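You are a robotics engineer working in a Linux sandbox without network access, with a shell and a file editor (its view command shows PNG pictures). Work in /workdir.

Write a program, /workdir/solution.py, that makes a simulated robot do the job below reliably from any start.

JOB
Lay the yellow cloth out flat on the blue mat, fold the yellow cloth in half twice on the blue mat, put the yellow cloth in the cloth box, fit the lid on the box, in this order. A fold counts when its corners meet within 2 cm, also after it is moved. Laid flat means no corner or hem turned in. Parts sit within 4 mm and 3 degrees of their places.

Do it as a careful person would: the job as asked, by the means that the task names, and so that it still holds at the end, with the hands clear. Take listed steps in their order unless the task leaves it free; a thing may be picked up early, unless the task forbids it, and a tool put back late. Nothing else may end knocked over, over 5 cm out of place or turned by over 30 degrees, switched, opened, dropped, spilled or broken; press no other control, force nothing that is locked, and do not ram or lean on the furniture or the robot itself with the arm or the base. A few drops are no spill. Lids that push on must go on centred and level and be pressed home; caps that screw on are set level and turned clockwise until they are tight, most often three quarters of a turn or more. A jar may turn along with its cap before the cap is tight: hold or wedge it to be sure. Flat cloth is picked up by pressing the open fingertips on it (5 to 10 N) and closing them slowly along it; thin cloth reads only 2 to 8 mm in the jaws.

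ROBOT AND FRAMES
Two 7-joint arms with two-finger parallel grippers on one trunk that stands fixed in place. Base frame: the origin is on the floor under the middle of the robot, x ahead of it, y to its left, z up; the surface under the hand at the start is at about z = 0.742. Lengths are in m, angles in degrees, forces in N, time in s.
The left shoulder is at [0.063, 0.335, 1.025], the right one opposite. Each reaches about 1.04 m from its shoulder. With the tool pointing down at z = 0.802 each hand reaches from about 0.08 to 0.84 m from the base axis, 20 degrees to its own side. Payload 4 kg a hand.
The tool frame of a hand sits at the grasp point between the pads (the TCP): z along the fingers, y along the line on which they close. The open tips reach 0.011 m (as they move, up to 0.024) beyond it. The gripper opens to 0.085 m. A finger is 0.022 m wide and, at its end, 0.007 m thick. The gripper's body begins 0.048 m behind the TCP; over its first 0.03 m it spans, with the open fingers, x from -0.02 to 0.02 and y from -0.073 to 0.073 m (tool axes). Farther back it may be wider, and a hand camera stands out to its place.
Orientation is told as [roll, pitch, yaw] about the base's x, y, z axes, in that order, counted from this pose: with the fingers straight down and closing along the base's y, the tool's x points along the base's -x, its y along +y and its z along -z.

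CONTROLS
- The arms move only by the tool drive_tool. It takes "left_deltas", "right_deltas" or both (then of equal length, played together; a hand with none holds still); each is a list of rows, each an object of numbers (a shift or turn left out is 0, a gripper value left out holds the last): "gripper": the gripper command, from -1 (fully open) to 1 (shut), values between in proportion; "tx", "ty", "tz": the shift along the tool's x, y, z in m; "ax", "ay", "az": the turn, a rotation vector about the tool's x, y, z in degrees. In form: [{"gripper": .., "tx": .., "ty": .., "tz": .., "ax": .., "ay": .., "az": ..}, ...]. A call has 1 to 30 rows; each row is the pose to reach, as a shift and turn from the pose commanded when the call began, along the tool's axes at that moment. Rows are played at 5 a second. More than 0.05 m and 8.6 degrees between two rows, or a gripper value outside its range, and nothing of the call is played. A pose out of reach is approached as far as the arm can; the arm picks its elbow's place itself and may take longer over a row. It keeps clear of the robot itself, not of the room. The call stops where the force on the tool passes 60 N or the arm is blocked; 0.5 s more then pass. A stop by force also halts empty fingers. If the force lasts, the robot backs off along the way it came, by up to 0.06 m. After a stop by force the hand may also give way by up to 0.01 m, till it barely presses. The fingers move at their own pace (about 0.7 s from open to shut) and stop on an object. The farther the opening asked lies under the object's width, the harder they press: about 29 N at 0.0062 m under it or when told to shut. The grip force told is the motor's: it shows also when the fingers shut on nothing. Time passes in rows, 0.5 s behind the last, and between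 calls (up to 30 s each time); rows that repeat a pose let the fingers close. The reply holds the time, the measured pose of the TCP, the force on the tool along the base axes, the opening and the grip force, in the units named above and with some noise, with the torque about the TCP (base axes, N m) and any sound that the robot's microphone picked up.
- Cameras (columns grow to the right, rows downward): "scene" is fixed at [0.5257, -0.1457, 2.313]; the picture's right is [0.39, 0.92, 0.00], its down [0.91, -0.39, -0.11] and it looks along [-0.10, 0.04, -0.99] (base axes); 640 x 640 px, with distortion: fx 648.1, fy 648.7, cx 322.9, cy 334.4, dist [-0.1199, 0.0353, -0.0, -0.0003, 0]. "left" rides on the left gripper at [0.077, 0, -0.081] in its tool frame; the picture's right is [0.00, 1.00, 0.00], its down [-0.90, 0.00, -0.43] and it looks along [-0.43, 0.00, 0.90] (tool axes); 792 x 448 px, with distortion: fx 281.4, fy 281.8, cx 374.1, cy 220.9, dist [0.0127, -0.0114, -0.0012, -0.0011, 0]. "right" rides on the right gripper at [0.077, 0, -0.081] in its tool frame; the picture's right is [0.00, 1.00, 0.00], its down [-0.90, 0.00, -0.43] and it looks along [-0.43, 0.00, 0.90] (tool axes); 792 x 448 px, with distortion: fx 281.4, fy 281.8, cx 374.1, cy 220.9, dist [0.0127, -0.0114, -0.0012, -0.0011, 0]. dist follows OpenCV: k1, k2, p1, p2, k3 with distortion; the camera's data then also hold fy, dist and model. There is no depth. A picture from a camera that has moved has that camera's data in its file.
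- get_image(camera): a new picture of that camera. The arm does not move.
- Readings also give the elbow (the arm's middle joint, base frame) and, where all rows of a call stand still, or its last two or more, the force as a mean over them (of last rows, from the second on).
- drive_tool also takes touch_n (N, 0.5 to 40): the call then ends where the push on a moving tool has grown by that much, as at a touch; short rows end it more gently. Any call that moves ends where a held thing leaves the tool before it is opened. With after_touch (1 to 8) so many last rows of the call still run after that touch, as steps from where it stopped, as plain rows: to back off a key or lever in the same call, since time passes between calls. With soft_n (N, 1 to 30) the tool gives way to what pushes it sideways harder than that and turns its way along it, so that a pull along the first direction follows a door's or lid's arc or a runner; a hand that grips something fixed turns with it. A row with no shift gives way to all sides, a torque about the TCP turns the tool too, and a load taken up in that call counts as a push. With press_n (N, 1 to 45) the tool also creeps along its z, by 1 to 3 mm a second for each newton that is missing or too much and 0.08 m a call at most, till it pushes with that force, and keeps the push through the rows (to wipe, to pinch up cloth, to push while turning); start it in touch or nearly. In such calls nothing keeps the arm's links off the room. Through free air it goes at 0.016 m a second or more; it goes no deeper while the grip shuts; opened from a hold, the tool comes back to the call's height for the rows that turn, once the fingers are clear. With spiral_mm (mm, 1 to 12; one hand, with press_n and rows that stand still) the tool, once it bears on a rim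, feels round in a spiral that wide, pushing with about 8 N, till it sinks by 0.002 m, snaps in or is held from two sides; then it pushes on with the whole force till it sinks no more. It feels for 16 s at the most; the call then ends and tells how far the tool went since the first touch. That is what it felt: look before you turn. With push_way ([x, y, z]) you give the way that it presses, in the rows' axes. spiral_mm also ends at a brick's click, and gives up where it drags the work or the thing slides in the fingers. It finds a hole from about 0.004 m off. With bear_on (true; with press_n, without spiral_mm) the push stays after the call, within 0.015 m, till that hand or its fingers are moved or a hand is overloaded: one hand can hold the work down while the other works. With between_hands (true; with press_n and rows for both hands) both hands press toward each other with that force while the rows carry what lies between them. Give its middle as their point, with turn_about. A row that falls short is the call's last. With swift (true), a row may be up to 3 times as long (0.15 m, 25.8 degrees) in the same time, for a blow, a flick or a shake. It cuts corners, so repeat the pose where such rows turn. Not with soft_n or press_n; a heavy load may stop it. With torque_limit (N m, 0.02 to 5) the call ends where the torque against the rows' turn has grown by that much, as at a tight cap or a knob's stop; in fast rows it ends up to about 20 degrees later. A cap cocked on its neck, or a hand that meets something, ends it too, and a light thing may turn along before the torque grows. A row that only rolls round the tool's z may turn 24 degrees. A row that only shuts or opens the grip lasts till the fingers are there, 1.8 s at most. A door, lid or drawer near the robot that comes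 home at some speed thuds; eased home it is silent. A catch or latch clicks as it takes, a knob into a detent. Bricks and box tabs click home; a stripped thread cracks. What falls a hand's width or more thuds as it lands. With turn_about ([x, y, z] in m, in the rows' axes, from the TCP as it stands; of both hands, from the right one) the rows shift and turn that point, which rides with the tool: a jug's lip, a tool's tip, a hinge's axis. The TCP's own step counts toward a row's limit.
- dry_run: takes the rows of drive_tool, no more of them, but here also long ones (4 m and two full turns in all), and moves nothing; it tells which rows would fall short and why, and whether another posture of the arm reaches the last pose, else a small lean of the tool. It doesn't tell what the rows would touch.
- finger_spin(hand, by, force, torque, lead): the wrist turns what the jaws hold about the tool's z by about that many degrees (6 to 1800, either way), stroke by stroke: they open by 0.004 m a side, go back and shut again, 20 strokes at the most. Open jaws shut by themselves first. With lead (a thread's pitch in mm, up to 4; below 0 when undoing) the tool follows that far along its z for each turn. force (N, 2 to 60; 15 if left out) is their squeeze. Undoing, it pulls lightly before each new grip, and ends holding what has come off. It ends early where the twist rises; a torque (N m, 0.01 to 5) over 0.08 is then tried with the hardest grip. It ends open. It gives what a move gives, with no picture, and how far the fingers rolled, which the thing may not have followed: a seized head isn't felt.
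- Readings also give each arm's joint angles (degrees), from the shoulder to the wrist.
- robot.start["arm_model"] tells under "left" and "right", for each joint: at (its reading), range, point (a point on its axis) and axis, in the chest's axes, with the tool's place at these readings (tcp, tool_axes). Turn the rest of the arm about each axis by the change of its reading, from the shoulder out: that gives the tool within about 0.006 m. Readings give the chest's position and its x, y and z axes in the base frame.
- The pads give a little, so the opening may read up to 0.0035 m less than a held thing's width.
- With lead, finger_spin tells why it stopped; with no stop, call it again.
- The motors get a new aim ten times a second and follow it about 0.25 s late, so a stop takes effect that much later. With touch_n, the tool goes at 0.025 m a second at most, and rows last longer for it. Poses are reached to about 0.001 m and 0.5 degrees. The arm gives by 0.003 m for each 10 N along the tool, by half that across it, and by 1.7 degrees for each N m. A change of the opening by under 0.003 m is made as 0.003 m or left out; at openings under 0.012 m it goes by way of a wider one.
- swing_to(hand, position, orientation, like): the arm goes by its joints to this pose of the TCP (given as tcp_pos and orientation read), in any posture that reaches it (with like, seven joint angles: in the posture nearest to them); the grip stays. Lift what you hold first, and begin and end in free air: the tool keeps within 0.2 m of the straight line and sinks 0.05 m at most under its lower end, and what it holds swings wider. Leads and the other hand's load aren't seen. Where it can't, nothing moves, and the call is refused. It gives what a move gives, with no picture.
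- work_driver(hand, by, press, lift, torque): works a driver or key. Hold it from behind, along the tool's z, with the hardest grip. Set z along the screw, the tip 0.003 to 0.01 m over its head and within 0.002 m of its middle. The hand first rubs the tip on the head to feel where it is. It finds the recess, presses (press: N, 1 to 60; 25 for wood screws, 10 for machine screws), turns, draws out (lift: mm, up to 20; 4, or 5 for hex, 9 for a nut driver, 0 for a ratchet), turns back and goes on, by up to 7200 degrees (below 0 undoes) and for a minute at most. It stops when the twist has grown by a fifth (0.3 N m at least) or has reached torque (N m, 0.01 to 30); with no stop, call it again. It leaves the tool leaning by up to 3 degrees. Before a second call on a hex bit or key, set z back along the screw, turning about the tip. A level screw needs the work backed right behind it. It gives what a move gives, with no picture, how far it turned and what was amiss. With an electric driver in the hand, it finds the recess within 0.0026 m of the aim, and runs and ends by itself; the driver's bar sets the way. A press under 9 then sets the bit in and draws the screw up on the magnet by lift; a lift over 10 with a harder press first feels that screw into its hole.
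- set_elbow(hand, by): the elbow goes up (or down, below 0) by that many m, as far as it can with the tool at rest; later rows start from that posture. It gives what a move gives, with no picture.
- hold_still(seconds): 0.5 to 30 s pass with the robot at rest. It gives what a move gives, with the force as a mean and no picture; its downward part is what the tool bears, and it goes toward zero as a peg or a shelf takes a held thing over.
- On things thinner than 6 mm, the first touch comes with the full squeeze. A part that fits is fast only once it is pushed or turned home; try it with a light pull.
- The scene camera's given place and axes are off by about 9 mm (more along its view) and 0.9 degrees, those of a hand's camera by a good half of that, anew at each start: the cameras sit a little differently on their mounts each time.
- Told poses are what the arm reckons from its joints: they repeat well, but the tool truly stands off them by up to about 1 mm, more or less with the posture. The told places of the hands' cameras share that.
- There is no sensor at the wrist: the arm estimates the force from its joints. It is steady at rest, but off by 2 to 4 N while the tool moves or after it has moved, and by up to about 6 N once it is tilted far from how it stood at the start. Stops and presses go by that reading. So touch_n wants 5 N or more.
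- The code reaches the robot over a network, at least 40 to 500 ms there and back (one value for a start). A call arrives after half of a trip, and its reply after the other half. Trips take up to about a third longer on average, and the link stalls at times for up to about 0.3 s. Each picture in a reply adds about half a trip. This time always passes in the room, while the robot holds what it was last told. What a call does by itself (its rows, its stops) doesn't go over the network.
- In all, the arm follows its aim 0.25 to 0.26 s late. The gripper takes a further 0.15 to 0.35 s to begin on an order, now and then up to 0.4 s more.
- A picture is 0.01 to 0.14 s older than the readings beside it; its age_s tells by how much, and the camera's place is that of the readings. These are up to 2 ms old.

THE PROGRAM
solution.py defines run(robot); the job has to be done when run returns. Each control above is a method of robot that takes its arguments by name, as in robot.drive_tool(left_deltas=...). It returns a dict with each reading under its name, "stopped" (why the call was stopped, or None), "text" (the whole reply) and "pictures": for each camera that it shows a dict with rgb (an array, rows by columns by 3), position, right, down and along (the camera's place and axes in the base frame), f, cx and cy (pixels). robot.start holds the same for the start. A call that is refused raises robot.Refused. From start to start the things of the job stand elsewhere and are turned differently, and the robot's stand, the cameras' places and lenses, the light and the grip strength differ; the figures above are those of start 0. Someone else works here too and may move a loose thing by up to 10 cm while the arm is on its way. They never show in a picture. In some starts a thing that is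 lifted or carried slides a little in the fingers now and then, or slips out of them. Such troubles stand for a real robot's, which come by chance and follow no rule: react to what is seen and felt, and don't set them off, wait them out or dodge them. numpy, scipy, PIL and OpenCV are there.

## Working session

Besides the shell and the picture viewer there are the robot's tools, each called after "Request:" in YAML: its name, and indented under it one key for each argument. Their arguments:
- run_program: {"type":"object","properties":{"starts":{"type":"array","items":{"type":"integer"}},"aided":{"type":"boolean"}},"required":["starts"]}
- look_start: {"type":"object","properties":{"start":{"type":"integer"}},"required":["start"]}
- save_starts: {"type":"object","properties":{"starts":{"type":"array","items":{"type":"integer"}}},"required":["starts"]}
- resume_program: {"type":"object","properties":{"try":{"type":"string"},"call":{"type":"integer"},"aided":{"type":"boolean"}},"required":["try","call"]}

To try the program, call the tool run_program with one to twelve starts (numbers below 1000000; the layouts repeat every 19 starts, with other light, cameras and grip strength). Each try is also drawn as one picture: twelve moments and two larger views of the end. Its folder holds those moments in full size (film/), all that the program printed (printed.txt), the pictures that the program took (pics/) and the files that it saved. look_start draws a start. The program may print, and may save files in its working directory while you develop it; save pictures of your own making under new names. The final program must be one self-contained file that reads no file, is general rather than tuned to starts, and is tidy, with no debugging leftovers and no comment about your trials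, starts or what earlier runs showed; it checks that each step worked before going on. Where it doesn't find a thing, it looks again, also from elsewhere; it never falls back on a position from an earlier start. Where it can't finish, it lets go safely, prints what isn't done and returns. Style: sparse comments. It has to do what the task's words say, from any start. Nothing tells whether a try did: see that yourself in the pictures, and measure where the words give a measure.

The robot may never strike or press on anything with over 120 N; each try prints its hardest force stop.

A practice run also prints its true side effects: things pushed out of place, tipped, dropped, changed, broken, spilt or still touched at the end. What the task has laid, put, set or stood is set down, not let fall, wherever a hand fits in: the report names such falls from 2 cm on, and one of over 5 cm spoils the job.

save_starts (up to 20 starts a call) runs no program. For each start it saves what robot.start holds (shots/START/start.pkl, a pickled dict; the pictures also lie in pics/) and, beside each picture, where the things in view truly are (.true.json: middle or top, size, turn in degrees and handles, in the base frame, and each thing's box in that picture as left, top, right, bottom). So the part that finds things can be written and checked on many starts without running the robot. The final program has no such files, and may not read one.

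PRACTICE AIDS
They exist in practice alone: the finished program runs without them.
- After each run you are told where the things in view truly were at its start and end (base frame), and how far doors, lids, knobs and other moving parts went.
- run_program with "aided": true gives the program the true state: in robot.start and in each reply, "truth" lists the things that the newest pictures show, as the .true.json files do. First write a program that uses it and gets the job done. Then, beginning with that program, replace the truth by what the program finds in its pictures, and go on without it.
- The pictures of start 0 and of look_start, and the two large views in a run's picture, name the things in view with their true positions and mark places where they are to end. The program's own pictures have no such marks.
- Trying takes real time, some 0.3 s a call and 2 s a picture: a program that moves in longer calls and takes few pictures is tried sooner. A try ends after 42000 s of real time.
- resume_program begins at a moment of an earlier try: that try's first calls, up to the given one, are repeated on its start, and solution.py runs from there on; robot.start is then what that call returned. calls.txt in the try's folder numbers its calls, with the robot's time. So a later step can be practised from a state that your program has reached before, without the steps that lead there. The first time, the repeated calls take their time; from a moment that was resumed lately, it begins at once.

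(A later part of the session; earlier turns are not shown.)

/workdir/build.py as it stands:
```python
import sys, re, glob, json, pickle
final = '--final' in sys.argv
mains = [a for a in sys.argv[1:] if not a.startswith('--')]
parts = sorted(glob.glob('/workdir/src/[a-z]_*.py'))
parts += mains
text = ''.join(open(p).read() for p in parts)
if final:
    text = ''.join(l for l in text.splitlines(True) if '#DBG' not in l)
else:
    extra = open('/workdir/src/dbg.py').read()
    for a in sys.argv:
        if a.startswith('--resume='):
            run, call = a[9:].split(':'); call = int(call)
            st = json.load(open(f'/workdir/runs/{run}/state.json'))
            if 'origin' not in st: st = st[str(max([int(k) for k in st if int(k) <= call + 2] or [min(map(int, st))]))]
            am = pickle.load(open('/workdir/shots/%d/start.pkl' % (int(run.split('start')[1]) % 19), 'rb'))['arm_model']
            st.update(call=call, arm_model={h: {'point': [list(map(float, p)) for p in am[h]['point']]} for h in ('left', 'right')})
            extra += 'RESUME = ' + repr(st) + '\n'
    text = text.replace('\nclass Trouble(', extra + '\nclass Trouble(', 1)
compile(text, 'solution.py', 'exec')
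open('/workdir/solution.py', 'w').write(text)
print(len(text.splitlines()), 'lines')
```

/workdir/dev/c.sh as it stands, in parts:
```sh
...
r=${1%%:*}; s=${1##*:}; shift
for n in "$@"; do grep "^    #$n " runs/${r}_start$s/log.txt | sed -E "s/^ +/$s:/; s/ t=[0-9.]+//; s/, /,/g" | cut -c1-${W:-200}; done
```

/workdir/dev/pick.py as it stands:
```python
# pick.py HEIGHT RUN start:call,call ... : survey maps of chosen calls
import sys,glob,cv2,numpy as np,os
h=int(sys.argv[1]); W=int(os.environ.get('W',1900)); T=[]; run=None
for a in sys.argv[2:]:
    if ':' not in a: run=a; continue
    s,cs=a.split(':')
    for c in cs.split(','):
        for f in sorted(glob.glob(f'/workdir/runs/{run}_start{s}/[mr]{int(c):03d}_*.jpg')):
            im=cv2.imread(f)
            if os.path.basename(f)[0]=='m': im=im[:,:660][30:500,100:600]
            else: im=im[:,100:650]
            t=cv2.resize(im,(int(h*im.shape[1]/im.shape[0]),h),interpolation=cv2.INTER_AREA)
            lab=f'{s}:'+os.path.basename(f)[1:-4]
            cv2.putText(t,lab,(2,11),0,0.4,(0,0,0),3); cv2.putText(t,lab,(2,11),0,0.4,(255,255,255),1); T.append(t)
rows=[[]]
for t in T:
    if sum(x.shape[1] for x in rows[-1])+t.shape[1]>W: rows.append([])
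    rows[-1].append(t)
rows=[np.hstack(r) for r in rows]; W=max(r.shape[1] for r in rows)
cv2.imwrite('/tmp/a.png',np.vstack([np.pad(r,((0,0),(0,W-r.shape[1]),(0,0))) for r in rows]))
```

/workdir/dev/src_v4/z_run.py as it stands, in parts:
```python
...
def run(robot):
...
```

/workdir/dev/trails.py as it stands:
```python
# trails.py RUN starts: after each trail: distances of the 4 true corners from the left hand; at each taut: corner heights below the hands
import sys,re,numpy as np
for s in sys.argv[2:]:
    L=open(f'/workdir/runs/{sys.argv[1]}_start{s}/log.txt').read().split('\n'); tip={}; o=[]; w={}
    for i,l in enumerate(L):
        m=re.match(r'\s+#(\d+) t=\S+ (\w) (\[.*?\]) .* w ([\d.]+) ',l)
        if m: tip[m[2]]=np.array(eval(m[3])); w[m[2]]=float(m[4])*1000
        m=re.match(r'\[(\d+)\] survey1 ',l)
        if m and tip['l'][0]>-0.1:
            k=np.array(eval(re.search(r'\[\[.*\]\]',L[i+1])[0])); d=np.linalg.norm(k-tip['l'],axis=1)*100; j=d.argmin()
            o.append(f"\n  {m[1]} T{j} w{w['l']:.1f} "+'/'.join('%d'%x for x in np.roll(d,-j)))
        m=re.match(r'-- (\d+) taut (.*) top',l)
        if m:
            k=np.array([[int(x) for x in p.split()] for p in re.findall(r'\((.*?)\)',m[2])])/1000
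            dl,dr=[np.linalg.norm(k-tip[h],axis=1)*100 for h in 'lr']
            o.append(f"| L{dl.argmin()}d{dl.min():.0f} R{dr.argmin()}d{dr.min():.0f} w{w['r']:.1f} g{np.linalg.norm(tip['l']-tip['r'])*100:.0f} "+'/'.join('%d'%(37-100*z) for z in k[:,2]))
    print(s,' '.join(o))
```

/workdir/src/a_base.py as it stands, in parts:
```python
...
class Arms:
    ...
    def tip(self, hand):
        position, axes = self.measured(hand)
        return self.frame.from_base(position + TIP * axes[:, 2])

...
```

View /tmp/a.png

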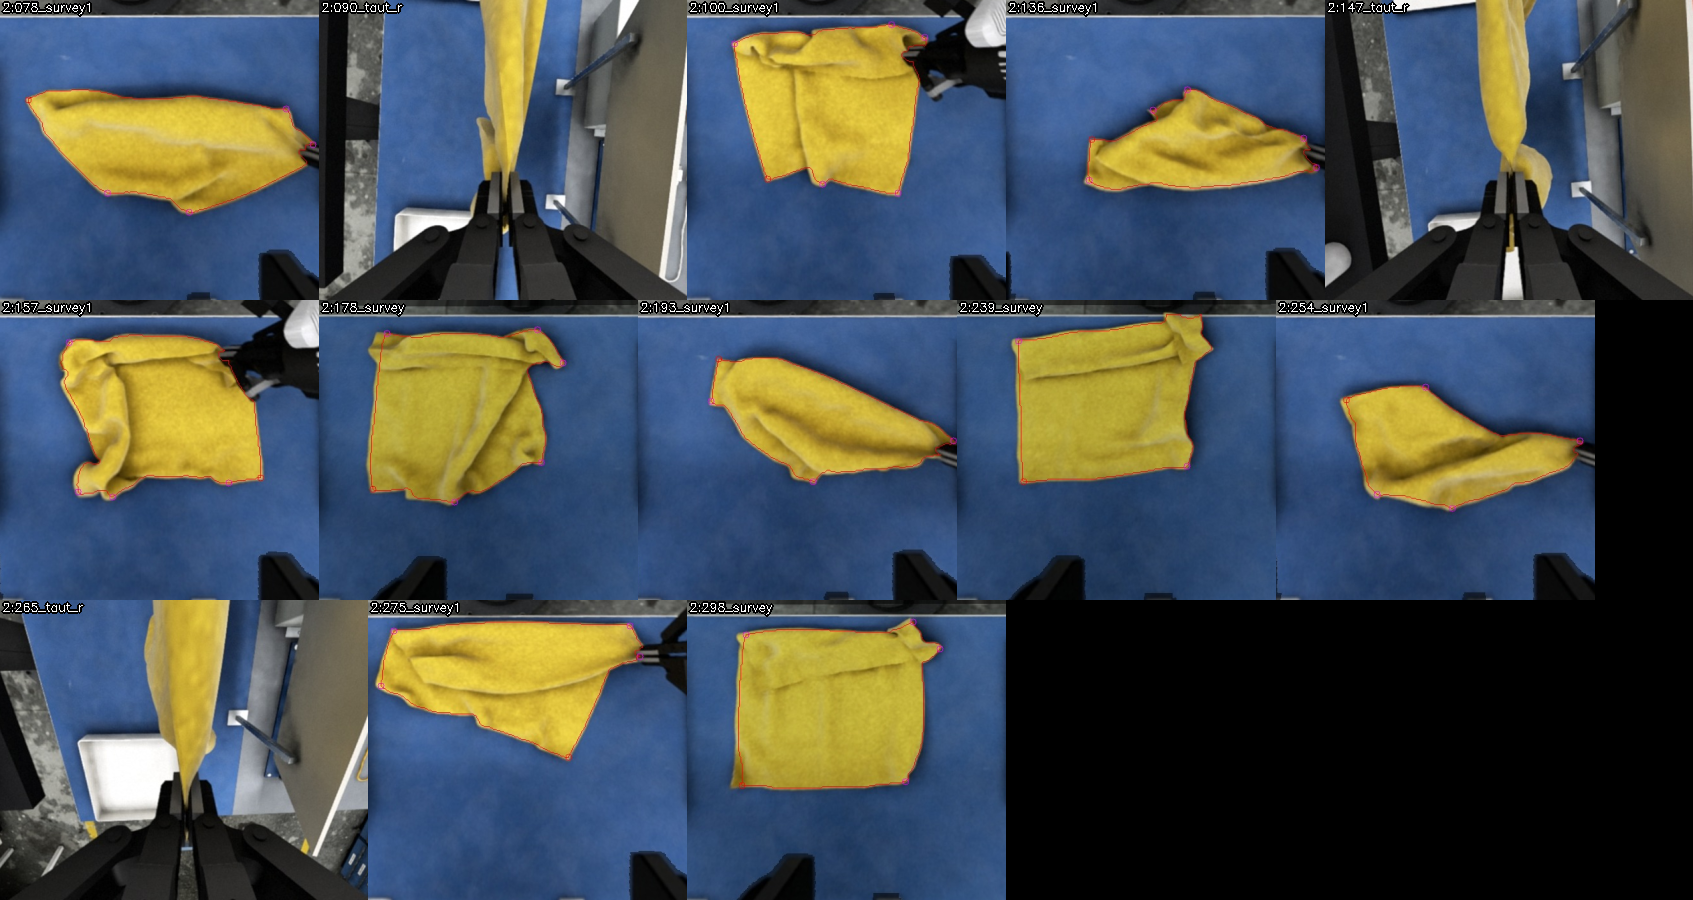

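```bash
cd /workdir && cat > dev/stages.py <<'E'
# stages.py H RUN start:endcall ... : the two survey1 maps before each survey at endcall, and that survey
import sys,glob,os,subprocess
args=[]
for a in sys.argv[3:]:
    s,cs=a.split(':'); o=[]
    fs=sorted(glob.glob(f'/workdir/runs/{sys.argv[2]}_start{s}/m*_survey*.jpg')); ns=[int(os.path.basename(f)[1:].split('_')[0]) for f in fs]
    for c in cs.split(','):
        i=ns.index(int(c)); o+=ns[max(0,i-int(os.environ.get('N',2))):i+1]
    args.append(s+':'+','.join(map(str,o)))
subprocess.run(['python3','/workdir/dev/pick.py',sys.argv[1],sys.argv[2]]+args)
E
W=1950 python3 dev/stages.py 300 054 7:97,156 9:151 14:252 16:102 3:192,135,251 6:96 10:96
```

```text
(no output)
```

View /tmp/a.png

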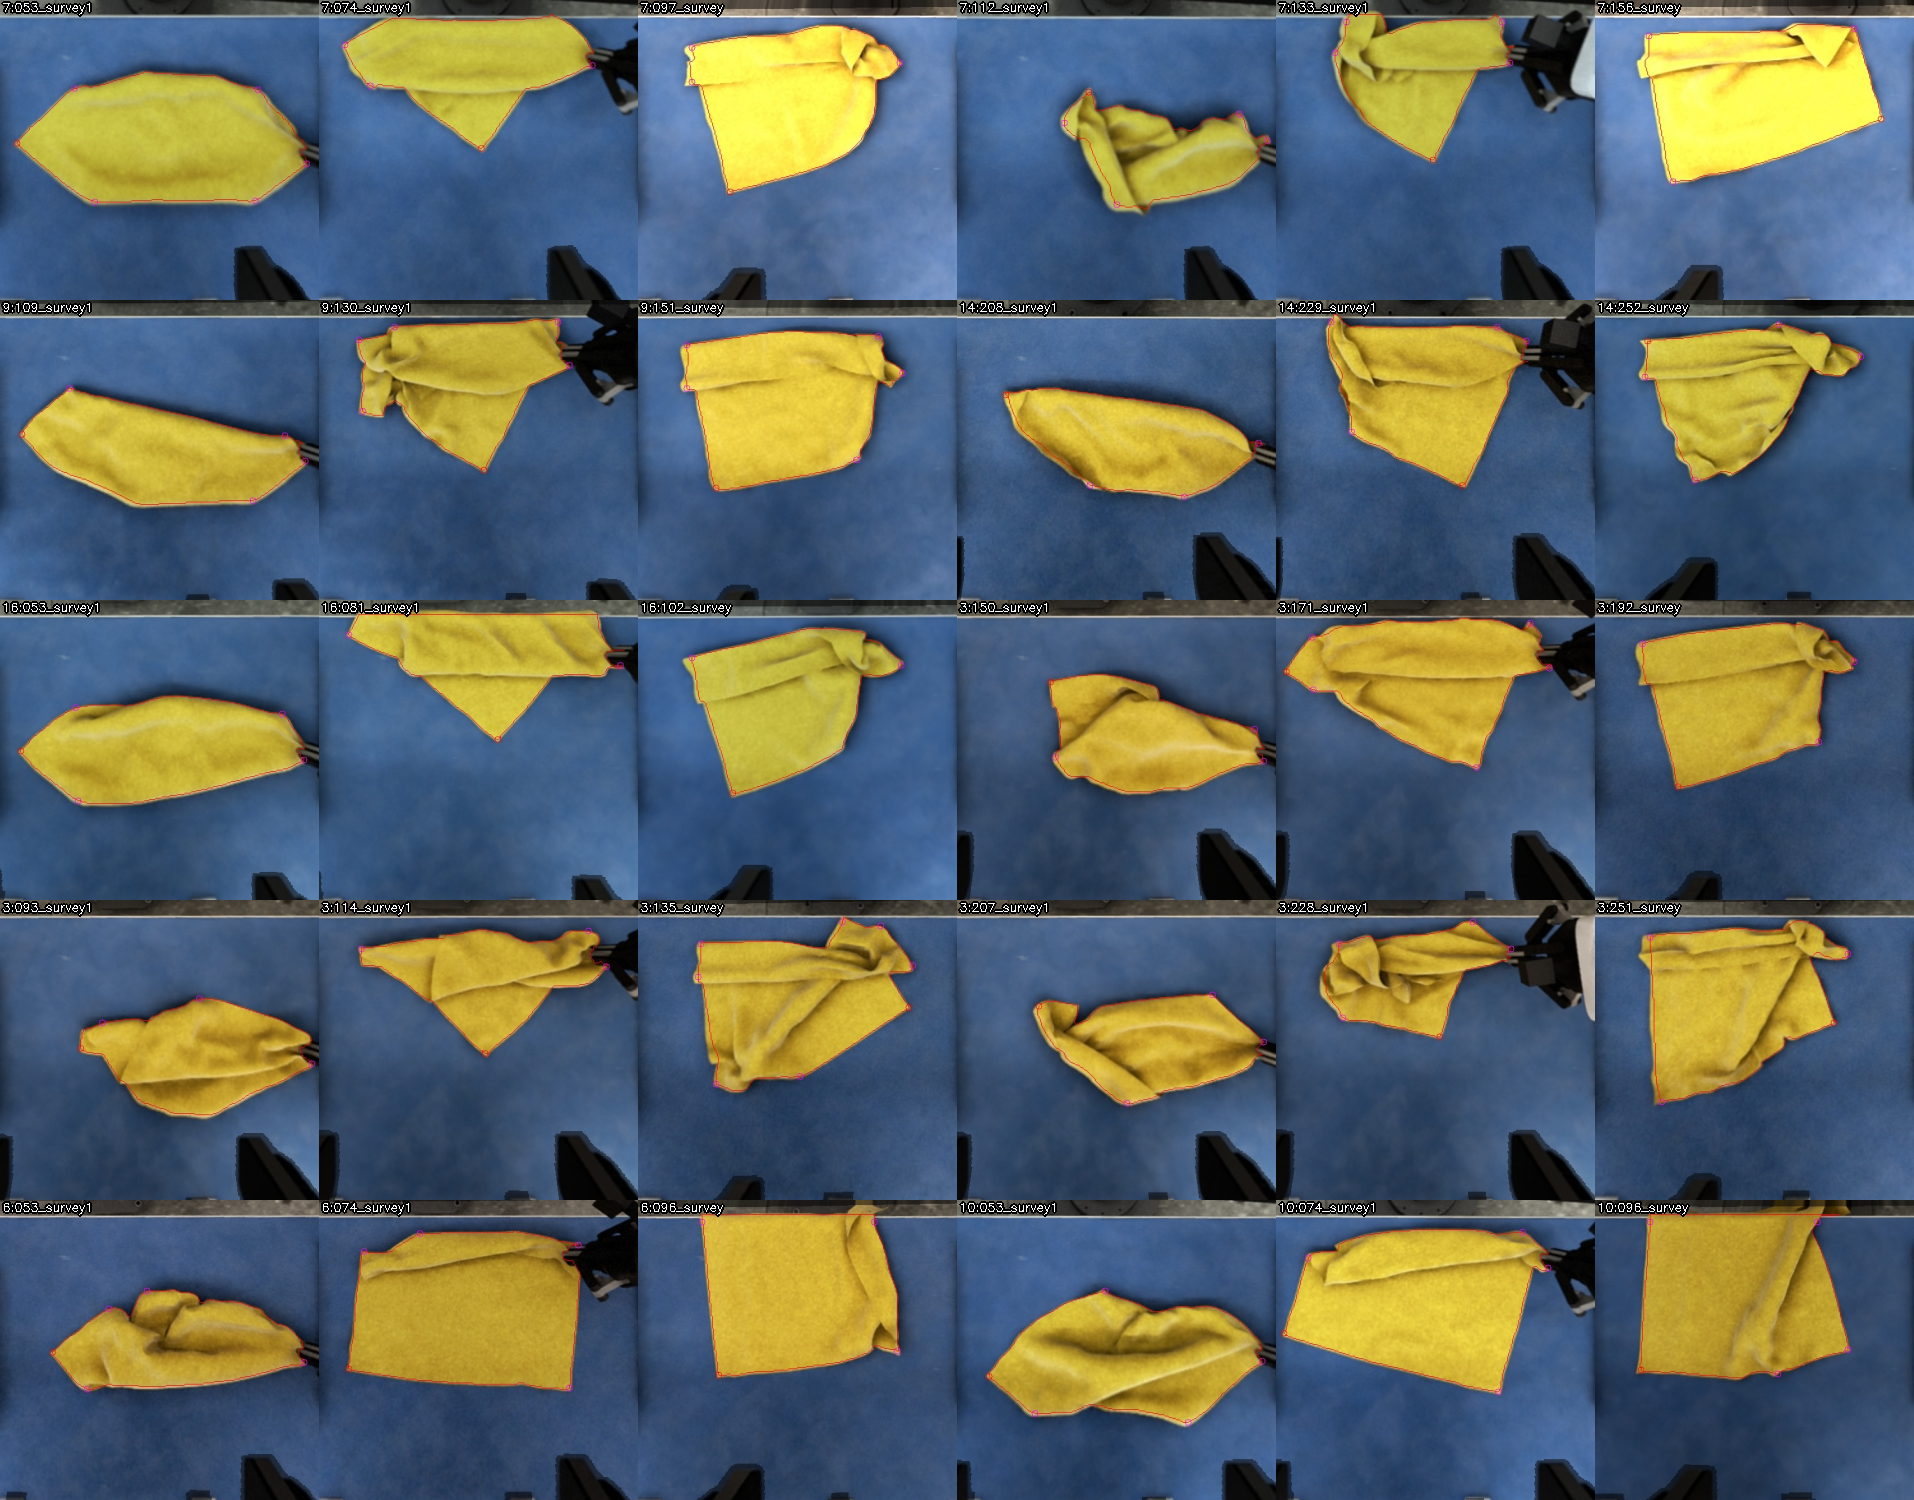

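```bash
cd /workdir && python3 - <<'E'
import re
s=open('dev/trails.py').read()
s=s.replace("""        m=re.match(r'-- (\\d+) taut""","""        m=re.match(r'pick (\\[.*?\\]) (\\S+)',l)
        if m and tip['l'][0]>-0.1: o.append('%s%d'%('NEAR' if eval(m[1])[0]<-0.045 else 'far',100*float(m[2])))
        m=re.match(r'-- (\\d+) taut""")
open('dev/trails.py','w').write(s)
E
ls runs | sed 's/_.*//' | uniq -c | awk '$1>3' | tr '\n' ' '; python3 dev/trails.py 054 0 2 3 5 6 7 9 10 12 14 16 | grep NEAR; echo; python3 dev/trails.py 040 $(ls runs | grep ^040 | sed 's/.*start//') | grep -E "\|.*\|"
```

```text
     12 009       6 012      12 032      12 034      12 035      12 040      12 054   110 T3 w3.2 4/25/35/6 NEAR72 
  136 T1 w2.4 4/17/36/16 NEAR50 | L1d4 R3d10 w1.9 g31 20/2/12/10 
  178 T3 w2.4 4/21/28/19 NEAR86 | L3d6 R1d5 w2.7 g27 9/3/12/4 
  136 T1 w2.8 2/12/32/24 NEAR53 | L1d5 R0d9 w2.1 g20 4/4/23/31 | L1d5 R2d4 w2.1 g23 28/4/2/27 
  188 T0 w2.1 2/19/42/22 NEAR31 | L0d4 R1d13 w2.4 g34 2/10/12/13 
  273 T0 w2.1 3/9/33/15 NEAR58 | L0d5 R2d10 w2.1 g35 4/2/9/13 
  376 T0 w2.1 4/11/32/21 NEAR85
  53 T3 w2.0 1/19/38/13 NEAR41 | L3d5 R0d3 w2.4 g27 0/24/26/4 | L3d5 R2d4 w2.0 g24 28/28/3/5 
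  113 T1 w2.0 1/18/40/19 NEAR47 | L1d3 R3d13 w1.6 g36 13/3/22/12 | L1d3 R3d10 w2.0 g37 16/2/22/10 
  229 T2 w2.4 4/25/34/11 NEAR69 | L2d4 R3d4 w2.0 g31 24/18/0/0 | L2d4 R0d3 w2.0 g38 1/13/-1/18 
  53 T3 w2.0 2/17/36/11 NEAR50 | L3d5 R1d6 w2.0 g38 19/4/16/4 | L3d9 R2d17 w1.7 g16 26/25/15/8 
  166 T2 w1.7 4/13/21/26 NEAR44 | L2d7 R0d14 w0.7 g28 13/24/4/14 
  202 T0 w1.7 2/11/23/22 NEAR57 | L0d8 R3d13 w2.0 g28 7/19/16/12 
  310 T0 w1.4 8/24/34/15 NEAR63 | L0d9 R2d11 w1.7 g37 8/27/10/9 | L0d10 R1d3 w2.4 g34 8/0/25/11 
  53 T3 w1.9 2/21/41/15 NEAR35 | L3d4 R0d9 w1.9 g33 7/19/27/2 | L3d4 R2d3 w1.9 g27 29/29/0/2 | L0d4 R1d4 w1.9 g31 2/2/29/29 
  236 T2 w1.9 3/5/29/16 NEAR62 | L2d4 R0d3 w2.9 g31 0/13/2/2 
  53 T3 w1.5 1/18/39/21 NEAR46 | L3d4 R0d10 w1.2 g30 9/22/26/3 | L3d4 R2d3 w1.9 g26 29/29/2/4 | L2d4 R1d4 w1.9 g31 26/3/2/28
  53 T3 w2.3 1/19/37/11 NEAR20 | L3d3 R0d6 w2.1 g23 5/18/14/3 | L3d3 R1d6 w2.3 g36 18/4/15/3 
  109 T1 w2.1 2/26/41/15 NEAR35 | L1d4 R3d9 w1.6 g28 24/3/22/7 
  149 T1 w2.1 4/23/29/10 NEAR84 | L1d5 R3d13 w1.6 g30 12/2/26/12 | L1d4 R2d4 w2.1 g25 16/2/2/27 
  267 T0 w1.6 5/10/25/27 NEAR80 | L0d6 R3d3 w2.1 g28 3/19/4/0 | L0d5 R1d4 w2.1 g20 3/2/25/28 
  117 T1 w2.0 2/18/41/24 NEAR49 | L1d4 R3d10 w1.6 g38 24/2/15/10 | L1d4 R0d4 w2.0 g31 2/2/28/29 
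  238 T1 w2.0 3/18/42/17 NEAR0 | L1d4 R0d15 w1.6 g26 14/2/23/21 | L1d4 R3d4 w2.0 g42 20/2/19/2 
  295 T3 w2.0 2/16/43/17 NEAR60 | L3d3 R1d10 w2.4 g37 22/8/15/2 | L3d3 R0d3 w2.0 g28 2/27/29/2

  60 T3 w1.9 2/22/35/8 NEAR91 | L3d12 R1d5 w1.9 g35 25/3/14/11 | L3d11 R0d4 w1.9 g33 3/25/1/10 
  116 T0 w2.4 4/17/25/19 far36 | L0d4 R2d8 w3.5 g30 0/18/5/21 | L0d4 R1d3 w1.9 g29 0/0/28/3 
  215 T0 w2.7 4/14/33/16 NEAR74 | L0d5 R3d5 w2.4 g24 2/27/16/0 | L0d5 R1d4 w1.9 g25 2/3/28/19 
  53 T3 w1.9 1/25/41/18 NEAR41 | L3d4 R0d8 w1.9 g33 8/23/27/4 | L2d4 R1d4 w1.9 g31 29/2/2/29 
  206 T2 w1.9 10/30/25/17 far71 | L2d11 R3d4 w2.8 g33 5/12/8/0 | L2d10 R3d2 w1.5 g36 24/18/8/0 
  53 T3 w2.3 2/22/40/10 NEAR53 | L3d3 R2d18 w2.8 g22 19/17/14/3 | L3d3 R1d12 w1.6 g35 25/10/10/2 
  146 T3 w1.6 2/19/33/21 far64 | L3d3 R2d8 w2.1 g23 30/27/8/0 | L3d3 R0d3 w2.1 g32 2/26/28/-1
  53 T3 w2.0 2/23/40/18 far46 | L3d3 R2d8 w2.4 g30 29/23/6/2 | L0d4 R1d4 w2.0 g31 2/2/29/29 | L0d4 R1d4 w2.0 g31 3/3/27/29 | L3d4 R2d4 w2.0 g31 29/29/2/2 | L3d4 R2d4 w2.0 g34 28/28/4/4
  53 T3 w1.2 3/20/42/23 NEAR48 | L3d5 R0d9 w2.1 g31 9/22/27/3 | L3d4 R2d3 w2.1 g30 29/27/2/4 | L3d3 R2d3 w2.1 g33 29/29/3/2
  53 T3 w2.3 2/25/39/10 far24 | L3d3 R2d15 w1.7 g31 27/17/9/2 | L3d3 R1d10 w2.3 g33 27/9/5/2 
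  107 T0 w1.7 3/26/37/21 NEAR47 | L0d4 R2d11 w2.0 g33 2/23/8/15 | L0d4 R3d11 w2.3 g31 1/23/15/10 
  161 T1 w2.3 2/12/40/19 NEAR32 | L1d3 R0d13 w2.3 g25 12/2/22/16 | L1d3 R3d5 w2.6 g31 16/2/19/5 
  94 T3 w2.4 1/24/43/15 NEAR0 | L3d2 R0d17 w8.1 g26 15/19/21/1 | L3d2 R1d10 w1.5 g39 16/9/20/1 
  194 T2 w2.1 6/24/41/14 far0 | L2d8 R1d11 w2.7 g28 14/6/6/27 | L2d6 R3d4 w2.1 g33 28/12/5/2 
  250 T0 w2.1 3/17/41/18 far59 | L0d4 R3d15 w1.5 g19 3/25/29/14 | L0d3 R2d5 w2.1 g42 2/17/1/14
  92 T2 w2.0 2/24/39/19 far34 | L2d4 R0d15 w2.0 g35 13/12/2/25 | L3d3 R0d4 w2.4 g31 2/22/26/0 | L2d4 R1d4 w2.0 g31 29/1/2/28 
  94 T1 w2.0 4/10/32/22 NEAR40 | L1d6 R3d13 w2.0 g26 25/-1/13/12 | L1d4 R0d3 w2.0 g32 0/3/20/27 | L2d4 R3d4 w2.0 g31 29/27/4/2 | L1d4 R0d4 w2.0 g30 2/3/25/29 
  190 T2 w2.0 2/20/35/22 far39 | L2d3 R3d13 w2.0 g33 17/27/2/10 | L1d4 R0d3 w2.0 g31 2/2/28/28 | L1d3 R2d4 w2.0 g31 29/2/2/29
  67 T3 w1.8 5/26/32/12 NEAR83 | L3d12 R1d9 w2.4 g31 18/8/19/11 | L3d12 R1d6 w2.4 g32 14/4/20/12 
  169 T1 w1.8 3/21/39/15 far0 | L1d4 R2d8 w2.8 g23 10/3/4/18 | L1d4 R0d11 w2.8 g32 8/3/26/16 
  228 T1 w2.1 4/16/31/21 far30 | L1d5 R0d8 w2.4 g27 6/3/9/18 | L1d5 R3d2 w2.4 g38 8/3/22/0 
  93 T1 w2.7 3/21/40/23 NEAR20 | L1d4 R2d1 w2.7 g24 26/3/0/20 | L1d4 R3d5 w2.0 g40 20/2/17/3 
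  147 T0 w1.7 2/23/40/20 NEAR21 | L0d3 R1d14 w2.4 g25 1/13/17/18 | L0d3 R2d7 w2.0 g38 0/20/5/15 
  201 T2 w1.7 3/15/29/13 NEAR58 | L2d10 R0d9 w2.0 g28 9/23/7/16 | L2d10 R0d3 w2.7 g33 2/21/7/17 
  255 T2 w3.1 3/12/31/16 NEAR46 | L2d4 R3d9 w3.1 g24 15/8/1/8 | L2d4 R0d7 w2.7 g32 5/20/0/13
```

```bash
cd /workdir && cat dev/snaps.py; for s in 5 10 16 3 7 12 6; do echo "== $s"; awk '/STEP the second fold/{p=1} p' runs/054_start$s/log.txt | grep -E "^--|STRIP|GRIP|ENDS|TROUBLE|^edge|^\[" | sed 's/corners.*//' | cut -c1-150 | awk '{print} /^\[/{exit}' | tail -9; done
```

```text
# snaps.py RUN [x0 x1 y0 y1 scale]: crops of all raw snaps
import sys,glob,cv2,numpy as np,os
x0,x1,y0,y1,k=map(float,sys.argv[2:7]) if len(sys.argv)>2 else (270,490,130,330,2)
T=[]
for f in sorted(glob.glob(f'/workdir/runs/{sys.argv[1]}/r*'+os.environ.get('PAT','')+'*.jpg')):
    t=cv2.resize(cv2.imread(f)[int(y0):int(y1),int(x0):int(x1)],None,fx=k,fy=k,interpolation=cv2.INTER_CUBIC if k>1 else cv2.INTER_AREA); cv2.putText(t,f.split('/')[-2].split('start')[1]+':'+os.path.basename(f)[1:-4],(2,11),0,0.4,(255,255,255),1); T.append(t)
n=min(len(T),1900//T[0].shape[1]); T+=[T[0]*0]*(-len(T)%n)
cv2.imwrite('/tmp/a.png',np.vstack([np.hstack(T[i:i+n]) for i in range(0,len(T),n)]))
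== 5
STRIP [11, 10, 9] [9, 9, 9, 10, 10, 10, 11, 10, 10, 11, 11] 13
-- 154 drag (-89 242 5) (-87 -110 4) (-94 -111 4) (-97 239 9) top 16 gaps [6, 9]
edge right [0.0002, 0.1776, -0.1811]
edge left [-0.0071, 0.1835, -0.1848]
GRIP 0 l:2.1/26 r:2.1/26
-- 164 pinch (-88 228 5) (-93 -94 3) (-99 -95 4) (-95 226 9) top 31 gaps [6, 8]
ENDS [[0.163, 0.176], [0.167, 0.163]]
-- 168 hang (-91 224 29) (-84 212 23) (69 108 6) (24 191 9) top 199 gaps [15, 94, 111]
[173] survey cover 0.320 rect 0.227x0.221 yaw 25 misfit 0.051 
== 10
STRIP [-1, 0, 2] [6, 6, 6, 6, 6, 7, 8, 6, 6, 6, 5, 6] 15
-- 160 drag (-91 232 2) (-95 -121 1) (-104 -120 1) (-89 236 1) top 16 gaps [4, 9]
edge right [0.0006, 0.1789, -0.1818]
edge left [-0.0125, 0.1838, -0.1802]
GRIP 0 l:1.6/36 r:1.6/37
-- 170 pinch (-93 217 2) (-95 -105 2) (-102 -105 1) (-89 228 1) top 34 gaps [7, 11]
ENDS [[0.178, 0.165], [0.172, 0.164]]
-- 174 hang (-91 226 30) (-78 196 23) (-6 124 1) (-7 181 1) top 202 gaps [33, 56, 76, 100, 104]
[179] survey cover 0.314 rect 0.222x0.213 yaw 8 misfit 0.045 
== 16
STRIP [-1, -1, 1] [7, 7, 7, 8, 11, 8, 7, 6, 6, 6, 7, 5] 14
-- 204 drag (-82 -112 2) (-78 238 6) (-82 243 1) (-82 -113 1) top 12 gaps [1, 8]
edge right [0.0002, 0.1765, -0.1781]
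edge left [-0.0064, 0.1802, -0.182]
GRIP 0 l:1.6/27 r:1.6/27
-- 214 pinch (-83 -98 1) (-71 226 6) (-71 236 1) (-80 -103 1) top 32 gaps [5, 11]
ENDS [[0.169, 0.166], [0.169, 0.166]]
-- 218 hang (-74 226 22) (-75 257 32) (40 163 1) (60 110 1) top 199 gaps [32, 56]
[223] survey cover 0.321 rect 0.230x0.212 yaw 30 misfit 0.046 
== 3
STRIP [1, 0, 0] [6, 6, 6, 7, 10, 8, 6, 5, 5, 5, 5] 14
-- 316 drag (-84 242 1) (-86 234 3) (-88 -111 2) (-90 -109 2) top 14 gaps [3, 8]
edge right [0.0008, 0.1782, -0.1779]
edge left [-0.0095, 0.1771, -0.1798]
GRIP 0 l:1.7/31 r:2.0/31
-- 326 pinch (-87 223 1) (-87 215 3) (-92 -97 3) (-95 -96 3) top 31 gaps [3, 7]
ENDS [[0.165, 0.164], [0.16, 0.162]]
-- 330 hang (-85 192 25) (-86 220 38) (-76 183 28) (-75 184 26) top 197 gaps [2, 12, 13, 31, 39, 39]
[335] survey cover 0.260 rect 0.184x0.183 yaw 28 misfit 0.010 
== 7
-- 226 drag (-85 229 3) (-89 231 3) (-91 -125 1) (-89 -115 9) top 14 gaps [5, 12]
edge right [0.0003, 0.1794, -0.1806]
edge left [-0.012, 0.1759, -0.1803]
GRIP 0 l:1.6/41 r:2.3/8
GRIP 1 r:2.0/41
-- 237 pinch (-89 214 3) (-91 218 2) (-94 -107 1) (-90 -98 7) top 34 gaps [5, 11]
ENDS [[0.164, 0.165], [0.162, 0.163]]
-- 241 hang (-84 237 33) (-87 226 28) (-80 207 20) (-77 183 30) top 201 gaps [13, 21, 25, 33, 43, 54]
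[246] survey cover 0.256 rect 0.185x0.180 yaw 9 misfit 0.011 
== 12
-- 170 drag (-70 -120 2) (-76 -109 4) (-78 238 6) (-81 228 8) top 17 gaps [10, 13]
edge right [0.0003, 0.1778, -0.1783]
edge left [-0.0068, 0.1846, -0.1772]
GRIP 0 l:5.9/4 r:2.5/31
GRIP 1 l:1.9/31
-- 181 pinch (-78 -99 3) (-84 -83 4) (-76 220 8) (-78 212 8) top 34 gaps [8, 17]
ENDS [[0.173, 0.162], [0.156, 0.16]]
-- 185 hang (-86 203 21) (-86 199 38) (-77 221 30) (-78 217 31) top 202 gaps [4, 17, 18, 21, 21, 25]
[190] survey cover 0.255 rect 0.181x0.183 yaw 30 misfit 0.011 
== 6
-- 358 drag (-101 238 2) (-97 238 2) (-88 -119 2) (-94 -107 11) top 15 gaps [4, 16]
STRIP [9, 12, 13] [11, 11, 11, 10, 10, 9, 8, 8, 7, 6, 5, 4] 12
-- 366 drag (-81 234 12) (-79 236 12) (-88 -115 3) (-75 -106 11) top 17 gaps [1, 17]
edge right [0.0012, 0.1771, -0.1852]
edge left [-0.0094, 0.1831, -0.1854]
GRIP 0 l:1.6/30 r:2.7/6
GRIP 1 r:2.0/30
-- 377 pinch (-81 223 4) (-83 227 5) (-93 -94 3) (-80 -84 11) top 32 gaps [4, 18]
ENDS [[0.173, 0.162], [0.167, 0.164]]
```

```bash
cd /workdir && python3 - <<'E'
import cv2,numpy as np
T=[]
for s,c in ((5,164),(10,170),(16,214),(6,377),(3,326),(7,237),(12,181),(12,139)):
    import glob
    f=glob.glob(f'runs/054_start{s}/r{c}_*.jpg') or sorted(glob.glob(f'runs/054_start{s}/r*pinch*.jpg'))
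    t=cv2.resize(cv2.imread(f[0])[150:350,225:535],None,fx=1.5,fy=1.5,interpolation=cv2.INTER_CUBIC); cv2.putText(t,f'{s}:{c}',(2,14),0,0.5,(0,0,255),2); T.append(t)
cv2.imwrite('/tmp/a.png',np.vstack([np.hstack(T[:4]),np.hstack(T[4:])]))
E
```

```text
(no output)
```

View /tmp/a.png

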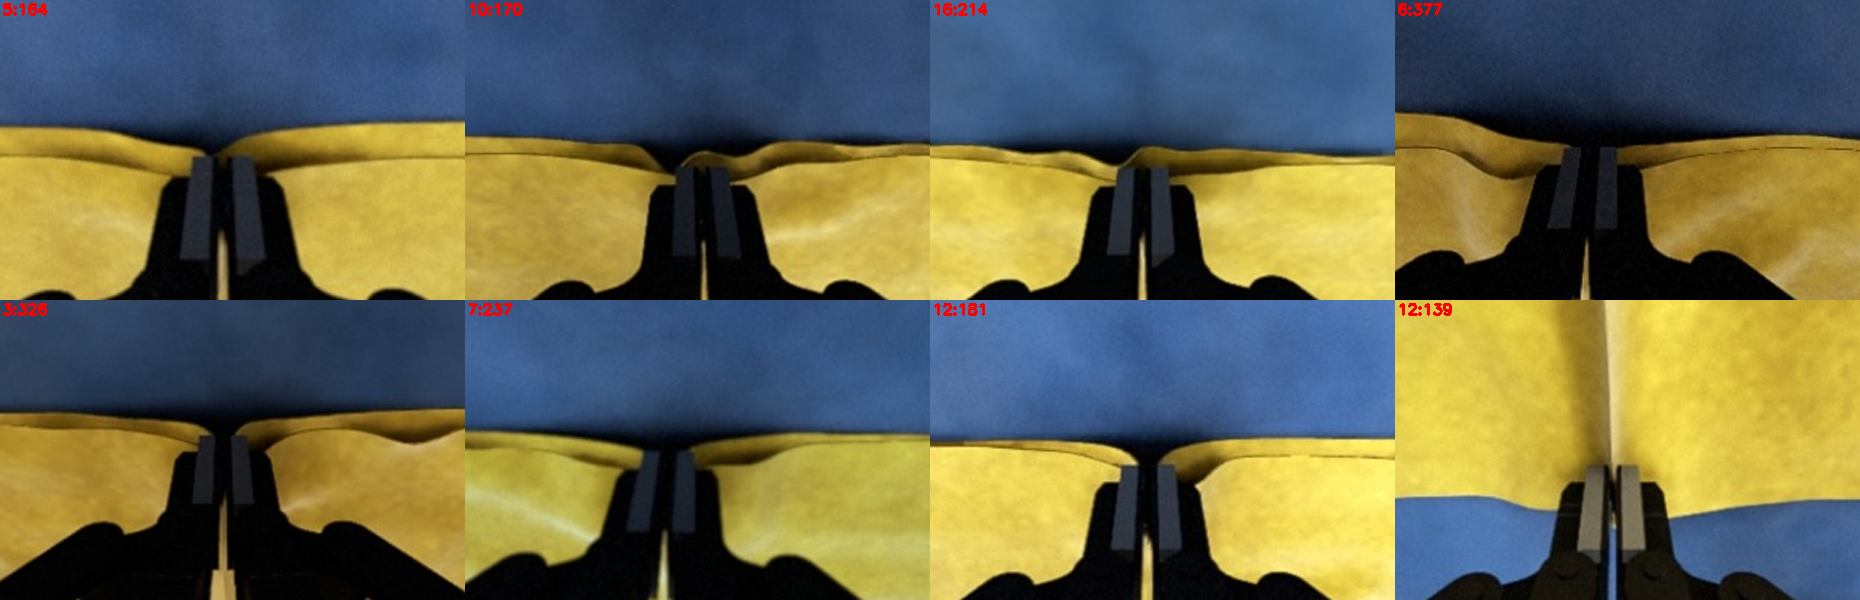

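```bash
cd /workdir && for r in runs/04[1-9]_* runs/03[6-8]_*; do echo "== $r"; grep -E "right=spot\(hem|lean = np.deg.*arctan" $r/solution.py | cut -c1-190; grep -E "^--.*(pinch|hang)|STRIP|GRIP|ENDS|TROUBLE" $r/log.txt | cut -c1-130 | tail -5; done
```

```text
== runs/041_start12
        self.move(0.025, left=spot(crease - FROM_HEM * out, 0.025), right=spot(hem + 0.0127 * out, 0.016, tilt=-14 * out))
STRIP 0.0165 0.0082
GRIP 0 l:1.5/31 r:2.8/31
-- 150 pinch (-88 -97 1) (-84 -94 2) (-98 212 3) (-88 227 1) top 33 gaps [4, 17]
ENDS [[0.164, 0.172], [0.165, 0.158]]
-- 154 hang (-85 161 20) (-60 158 8) (-94 184 37) (-87 160 21) top 200 gaps [1, 27, 29, 29, 30, 51]
== runs/042_start12
        self.move(0.025, left=spot(crease - FROM_HEM * out, 0.025), right=spot(hem + 0.012 * out, 0.016, tilt=-6 * out))
STRIP 0.0315 0.0036
GRIP 0 l:2.5/31 r:1.9/30
-- 159 pinch (-59 -112 1) (-65 -101 1) (-77 219 3) (-69 229 1) top 33 gaps [12, 13]
ENDS [[0.166, 0.17], [0.17, 0.171]]
TROUBLE uneven
== runs/043_start12
        self.move(0.025, left=spot(crease - FROM_HEM * out, 0.025), right=spot(hem + 0.012 * out, 0.016, tilt=-6 * out))
GRIP mat ['-0.5/0.9', '-1.5/-0.2', '-2.4/0.6', '-3.5/3.4', '-3.7/8.1']
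GRIP one ['1.4/-0.4', '0.3/-0.3', '-0.8/-0.3', '-2.3/2.5', '-2.5/6.1']
GRIP two ['1.4/0.6', '0.5/0.6', '-0.6/0.6', '-1.5/2.8', '-1.8/7.9']
== runs/044_start12
        self.move(right=spot(hem + 0.008 * out, 0.03, tilt=-14 * out))
        lean = np.degrees(np.arctan2(0.00105, max(strip, 0.004)))
        self.move(0.025, left=spot(crease - FROM_HEM * out, 0.025), right=spot(hem + (edge + 0.009) * out, 0.016, tilt=-lean * out))
STRIP [10, 10, 10, 10, 10, 10, 9, 9, 10, 9, 9, 9] [6.0, 6.0, 7.0, 7.5, 8.5, 9.5, 11.0, 0.0, 11.5, 8.5, 7.5, 6.5] [21, 13, 25, 10, 
GRIP 0 l:1.5/31 r:1.9/31
-- 153 pinch (-95 -100 1) (-96 -88 2) (-96 211 3) (-88 225 1) top 29 gaps [12, 17]
ENDS [[0.169, 0.167], [0.165, 0.161]]
TROUBLE uneven
== runs/045_start12
        lean = np.degrees(np.arctan2(0.00105, max(strip, 0.004)))
        self.move(0.025, left=spot(crease - FROM_HEM * out, 0.025), right=spot(hem + 0.009 * out, 0.016, tilt=-lean * out))
GRIP 0 l:2.8/31 r:2.5/31
-- 163 pinch (-81 -97 1) (-81 -94 2) (-73 227 5) (-83 224 1) top 36 gaps [3, 11]
ENDS [[0.166, 0.175], [0.165, 0.159]]
-- 167 hang (-94 163 23) (-96 148 32) (-89 181 25) (-92 165 23) top 202 gaps [2, 16, 17, 18, 19, 34]
GRIP 0 r:5.9/19
== runs/046_start12
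        lean = np.degrees(np.arctan2(0.00105, max(strip, 0.004)))
        self.move(0.025, left=spot(crease - FROM_HEM * out, 0.025), right=spot(hem + 0.009 * out, 0.016, tilt=-lean * out))
-- 165 hang (-84 206 23) (-85 194 32) (-79 224 26) (-82 207 24) top 202 gaps [1, 14, 15, 18, 18, 31]
== runs/047_start12
        lean = np.degrees(np.arctan2(0.00105, max(strip, 0.004)))
        self.move(0.025, left=spot(crease - FROM_HEM * out, 0.025), right=spot(hem + 0.009 * out, 0.016, tilt=-lean * out))
-- 165 hang (-83 -45 23) (-85 -64 32) (-78 -30 27) (-80 -44 24) top 202 gaps [2, 14, 15, 21, 22, 35]
== runs/048_start12
        lean = np.degrees(np.arctan2(0.00105, max(strip, 0.004)))
        self.move(0.025, left=spot(crease - FROM_HEM * out, 0.025), right=spot(hem + 0.009 * out, 0.016, tilt=-lean * out))
-- 165 hang (-85 196 23) (-85 173 33) (-78 214 26) (-82 197 23) top 202 gaps [2, 17, 18, 25, 26, 42]
== runs/049_start12
        lean = np.degrees(np.arctan2(LAYER, max(strip, 0.004)))
        self.move(0.025, left=spot(crease - FROM_HEM * out, 0.025), right=spot(hem + 0.009 * out, 0.016, tilt=-lean * out))
GRIP 0 l:1.5/30 r:2.8/31
-- 172 pinch (-72 -97 1) (-65 -95 2) (-75 223 5) (-80 222 1) top 32 gaps [6, 7]
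ENDS [[0.166, 0.173], [0.16, 0.159]]
-- 176 hang (-65 213 21) (-58 202 23) (-59 230 29) (-54 212 22) top 200 gaps [11, 11, 13, 19, 19, 28]
GRIP 0 r:9.6/28
== runs/036_start2
            self.move(right=spot(hem - 0.013 * out, 0.03))
        self.move(0.025, left=spot(crease - FROM_HEM * out, 0.025), right=spot(hem + 0.0127 * out, 0.016, tilt=-14 * out))
== runs/037_start2
            self.move(right=spot(hem - 0.013 * out, 0.03))
        self.move(0.025, left=spot(crease - FROM_HEM * out, 0.025), right=spot(hem + 0.0127 * out, 0.016, tilt=-14 * out))
GRIP 0 r:2.1/33
== runs/038_start2
            self.move(right=spot(hem - 0.013 * out, 0.03))
        self.move(0.025, left=spot(crease - FROM_HEM * out, 0.025), right=spot(hem + 0.0127 * out, 0.016, tilt=-14 * out))
```

```bash
cd /workdir && for a in "5 158 164" "10 164 170" "16 208 214" "3 320 326" "7 230 237" "12 174 181"; do set -- $a; echo == $1; awk -v a=$2 -v b=$3 '/^    #/{n=substr($1,2)+0; if(n>=a&&n<=b&&$3=="r") print}' runs/054_start$1/log.txt | sed -E 's/ t=[0-9.]+//; s/ q .*//'; done
```

```text
== 5
    #158 r [-0.1108, 0.022, 0.0159] err 0.0003 yaw 24 F [-0.4, 0.5, 1.2] w 0.0396 0.1
    #159 r [-0.111, 0.0219, 0.0137] err 0.0005 yaw 24 F [-0.8, 1.3, 0.6] w 0.0396 0.1
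    #161 r [-0.11, 0.0219, -0.0002] err 0.0178 yaw 24 F [-0.3, 0.5, 1.4] w 0.0396 0.3
    #162 r [-0.1108, 0.0221, 0.0013] err 0.0020 yaw 24 F [1.0, -0.0, 4.9] w 0.0021 25.6
    #163 r [-0.1105, 0.0217, 0.0145] err 0.0007 yaw 24 F [-0.8, 0.2, -0.9] w 0.0021 26.0
== 10
    #164 r [-0.0975, 0.0407, 0.0152] err 0.0012 yaw 9 F [0.6, -1.3, -1.0] w 0.0413 0.3
    #165 r [-0.0978, 0.0407, 0.013] err 0.0014 yaw 9 F [0.7, -0.5, -0.8] w 0.0413 0.1
    #167 r [-0.0973, 0.0413, 0.0003] err 0.0183 yaw 9 F [0.3, -0.3, 0.2] w 0.0413 0.5
    #168 r [-0.0968, 0.0417, 0.0014] err 0.0015 yaw 9 F [2.7, 0.1, 2.9] w 0.0016 36.8
    #169 r [-0.0979, 0.0406, 0.0145] err 0.0012 yaw 9 F [0.5, -0.9, -1.1] w 0.0016 37.1
== 16
    #208 r [-0.0981, 0.018, 0.0155] err 0.0010 yaw 31 F [0.5, -1.2, 0.0] w 0.0412 0.1
    #209 r [-0.098, 0.0176, 0.0143] err 0.0005 yaw 31 F [0.8, -1.0, -0.8] w 0.0412 0.1
    #211 r [-0.0979, 0.0181, 0.0] err 0.0180 yaw 31 F [0.1, -0.7, 0.4] w 0.0416 0.5
    #212 r [-0.0982, 0.0189, 0.0018] err 0.0022 yaw 31 F [-0.7, -1.2, 2.3] w 0.0016 26.4
    #213 r [-0.0983, 0.0178, 0.0144] err 0.0008 yaw 31 F [1.4, -0.9, -2.5] w 0.0016 27.1
== 3
    #320 r [-0.1021, 0.0184, 0.0153] err 0.0009 yaw 27 F [-0.2, 0.1, -1.5] w 0.0393 0.0
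    #321 r [-0.1023, 0.0186, 0.0131] err 0.0011 yaw 27 F [-0.3, 0.1, -1.4] w 0.0393 0.1
    #323 r [-0.1015, 0.0188, 0.0009] err 0.0188 yaw 27 F [-1.3, 0.2, -1.3] w 0.0396 0.1
    #324 r [-0.102, 0.019, 0.0022] err 0.0017 yaw 27 F [-0.3, -0.7, 1.4] w 0.002 31.0
    #325 r [-0.1021, 0.0185, 0.0147] err 0.0008 yaw 27 F [0.3, -0.7, -2.5] w 0.002 30.8
== 7
    #230 r [-0.0934, 0.0413, 0.0168] err 0.0011 yaw 10 F [1.2, 1.7, 1.1] w 0.04 0.1
    #231 r [-0.0935, 0.0414, 0.0145] err 0.0011 yaw 10 F [0.5, 0.7, 0.4] w 0.04 0.0
    #233 r [-0.0939, 0.0417, -0.0002] err 0.0179 yaw 10 F [-0.0, -0.5, 2.4] w 0.04 0.1
    #234 r [-0.093, 0.0413, 0.0009] err 0.0016 yaw 10 F [0.1, 0.5, 5.0] w 0.0023 7.2
    #235 r [-0.0934, 0.0412, 0.0154] err 0.0007 yaw 10 F [0.3, 0.1, -0.7] w 0.0023 7.6
    #236 r [-0.0941, 0.0412, 0.0148] err 0.0005 yaw 10 F [0.6, 1.2, -0.1] w 0.002 40.7
== 12
    #174 r [-0.099, 0.0114, 0.0163] err 0.0008 yaw 33 F [-0.8, -0.1, 0.0] w 0.0425 0.1
    #175 r [-0.0978, 0.0115, 0.0147] err 0.0009 yaw 33 F [-1.4, 0.0, -0.2] w 0.0425 0.1
    #177 r [-0.098, 0.0119, -0.0013] err 0.0167 yaw 33 F [-0.4, 0.8, 1.6] w 0.0403 0.1
    #178 r [-0.0969, 0.0118, 0.0003] err 0.0022 yaw 33 F [1.5, -0.0, 3.1] w 0.0025 30.4
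    #179 r [-0.0976, 0.0116, 0.0145] err 0.0007 yaw 33 F [0.6, 1.3, -0.5] w 0.0025 31.2
```

```bash
cd /workdir && for r in runs/0[123]*; do grep -hE "hem [+-] .*out|PINCH = |FROM_HEM, " $r/solution.py | sed "s/^ *//" | cut -c1-170 | sed "s|^|$(basename $r | cut -c1-3) |"; done | awk '{k=substr($0,5)} !(k in s){s[k]=1; print}' | head -50; cat dev/x17.py
```

```text
030 self.move(right=spot(hem - 0.013 * out, 0.03))
030 self.move(0.004, right=[spot(z=self.arms.at["right"][2] - 0.001), spot(hem - (0.013 + push) * out), spot(z=0.01)])
030 "right": spot(hem + 0.013 * out, 0.08, slab.yaw, 0.055, (0, 0))})
030 self.move(0.025, left=spot(crease - FROM_HEM * out, 0.025), right=spot(hem + 0.0127 * out, 0.016, tilt=-14 * out))
031 FROM_HEM, PINCH = 0.016, 0.047
031 "right": spot(hem + 0.013 * out, 0.08, slab.yaw, PINCH, (0, 0))})
032 self.move(0.004, right=[spot(z=self.arms.at["right"][2] - 0.0012), spot(), spot(hem - 0.026 * out), spot(), spot(z=0.01)])
032 self.move(0.025, left=spot(crease - FROM_HEM * out + aside, 0.025), right=spot(hem + 0.0127 * out + aside, 0.016, tilt=-14 * out))
032 ends = np.array([[hem + inside * out + way * across(out) for inside in np.linspace(0.015, 0.045, 9)] for way in (0.166, -0.166)])
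035 FROM_HEM, PINCH = 0.016, 0.041
035 self.move(0.004, right=[spot(z=self.arms.at["right"][2] - 0.0008), spot(), spot(hem - 0.026 * out), spot(), spot(z=0.01)])

def run(robot):
    job = dbg_resume(robot); arms = job.arms; _LIMIT[0] = _N[0] + 150
    try:
        slab = job.survey().rectangle(); _A[0] = slab.yaw
        job.fold_again(slab)
        shape = job.survey()
        if shape.folded(2):
            job.stow(shape.folded(2)); dbg(job.cloth_in_box())
    except Exception:
        dbg(_tb.format_exc()); print(_tb.format_exc()[-60:])
```

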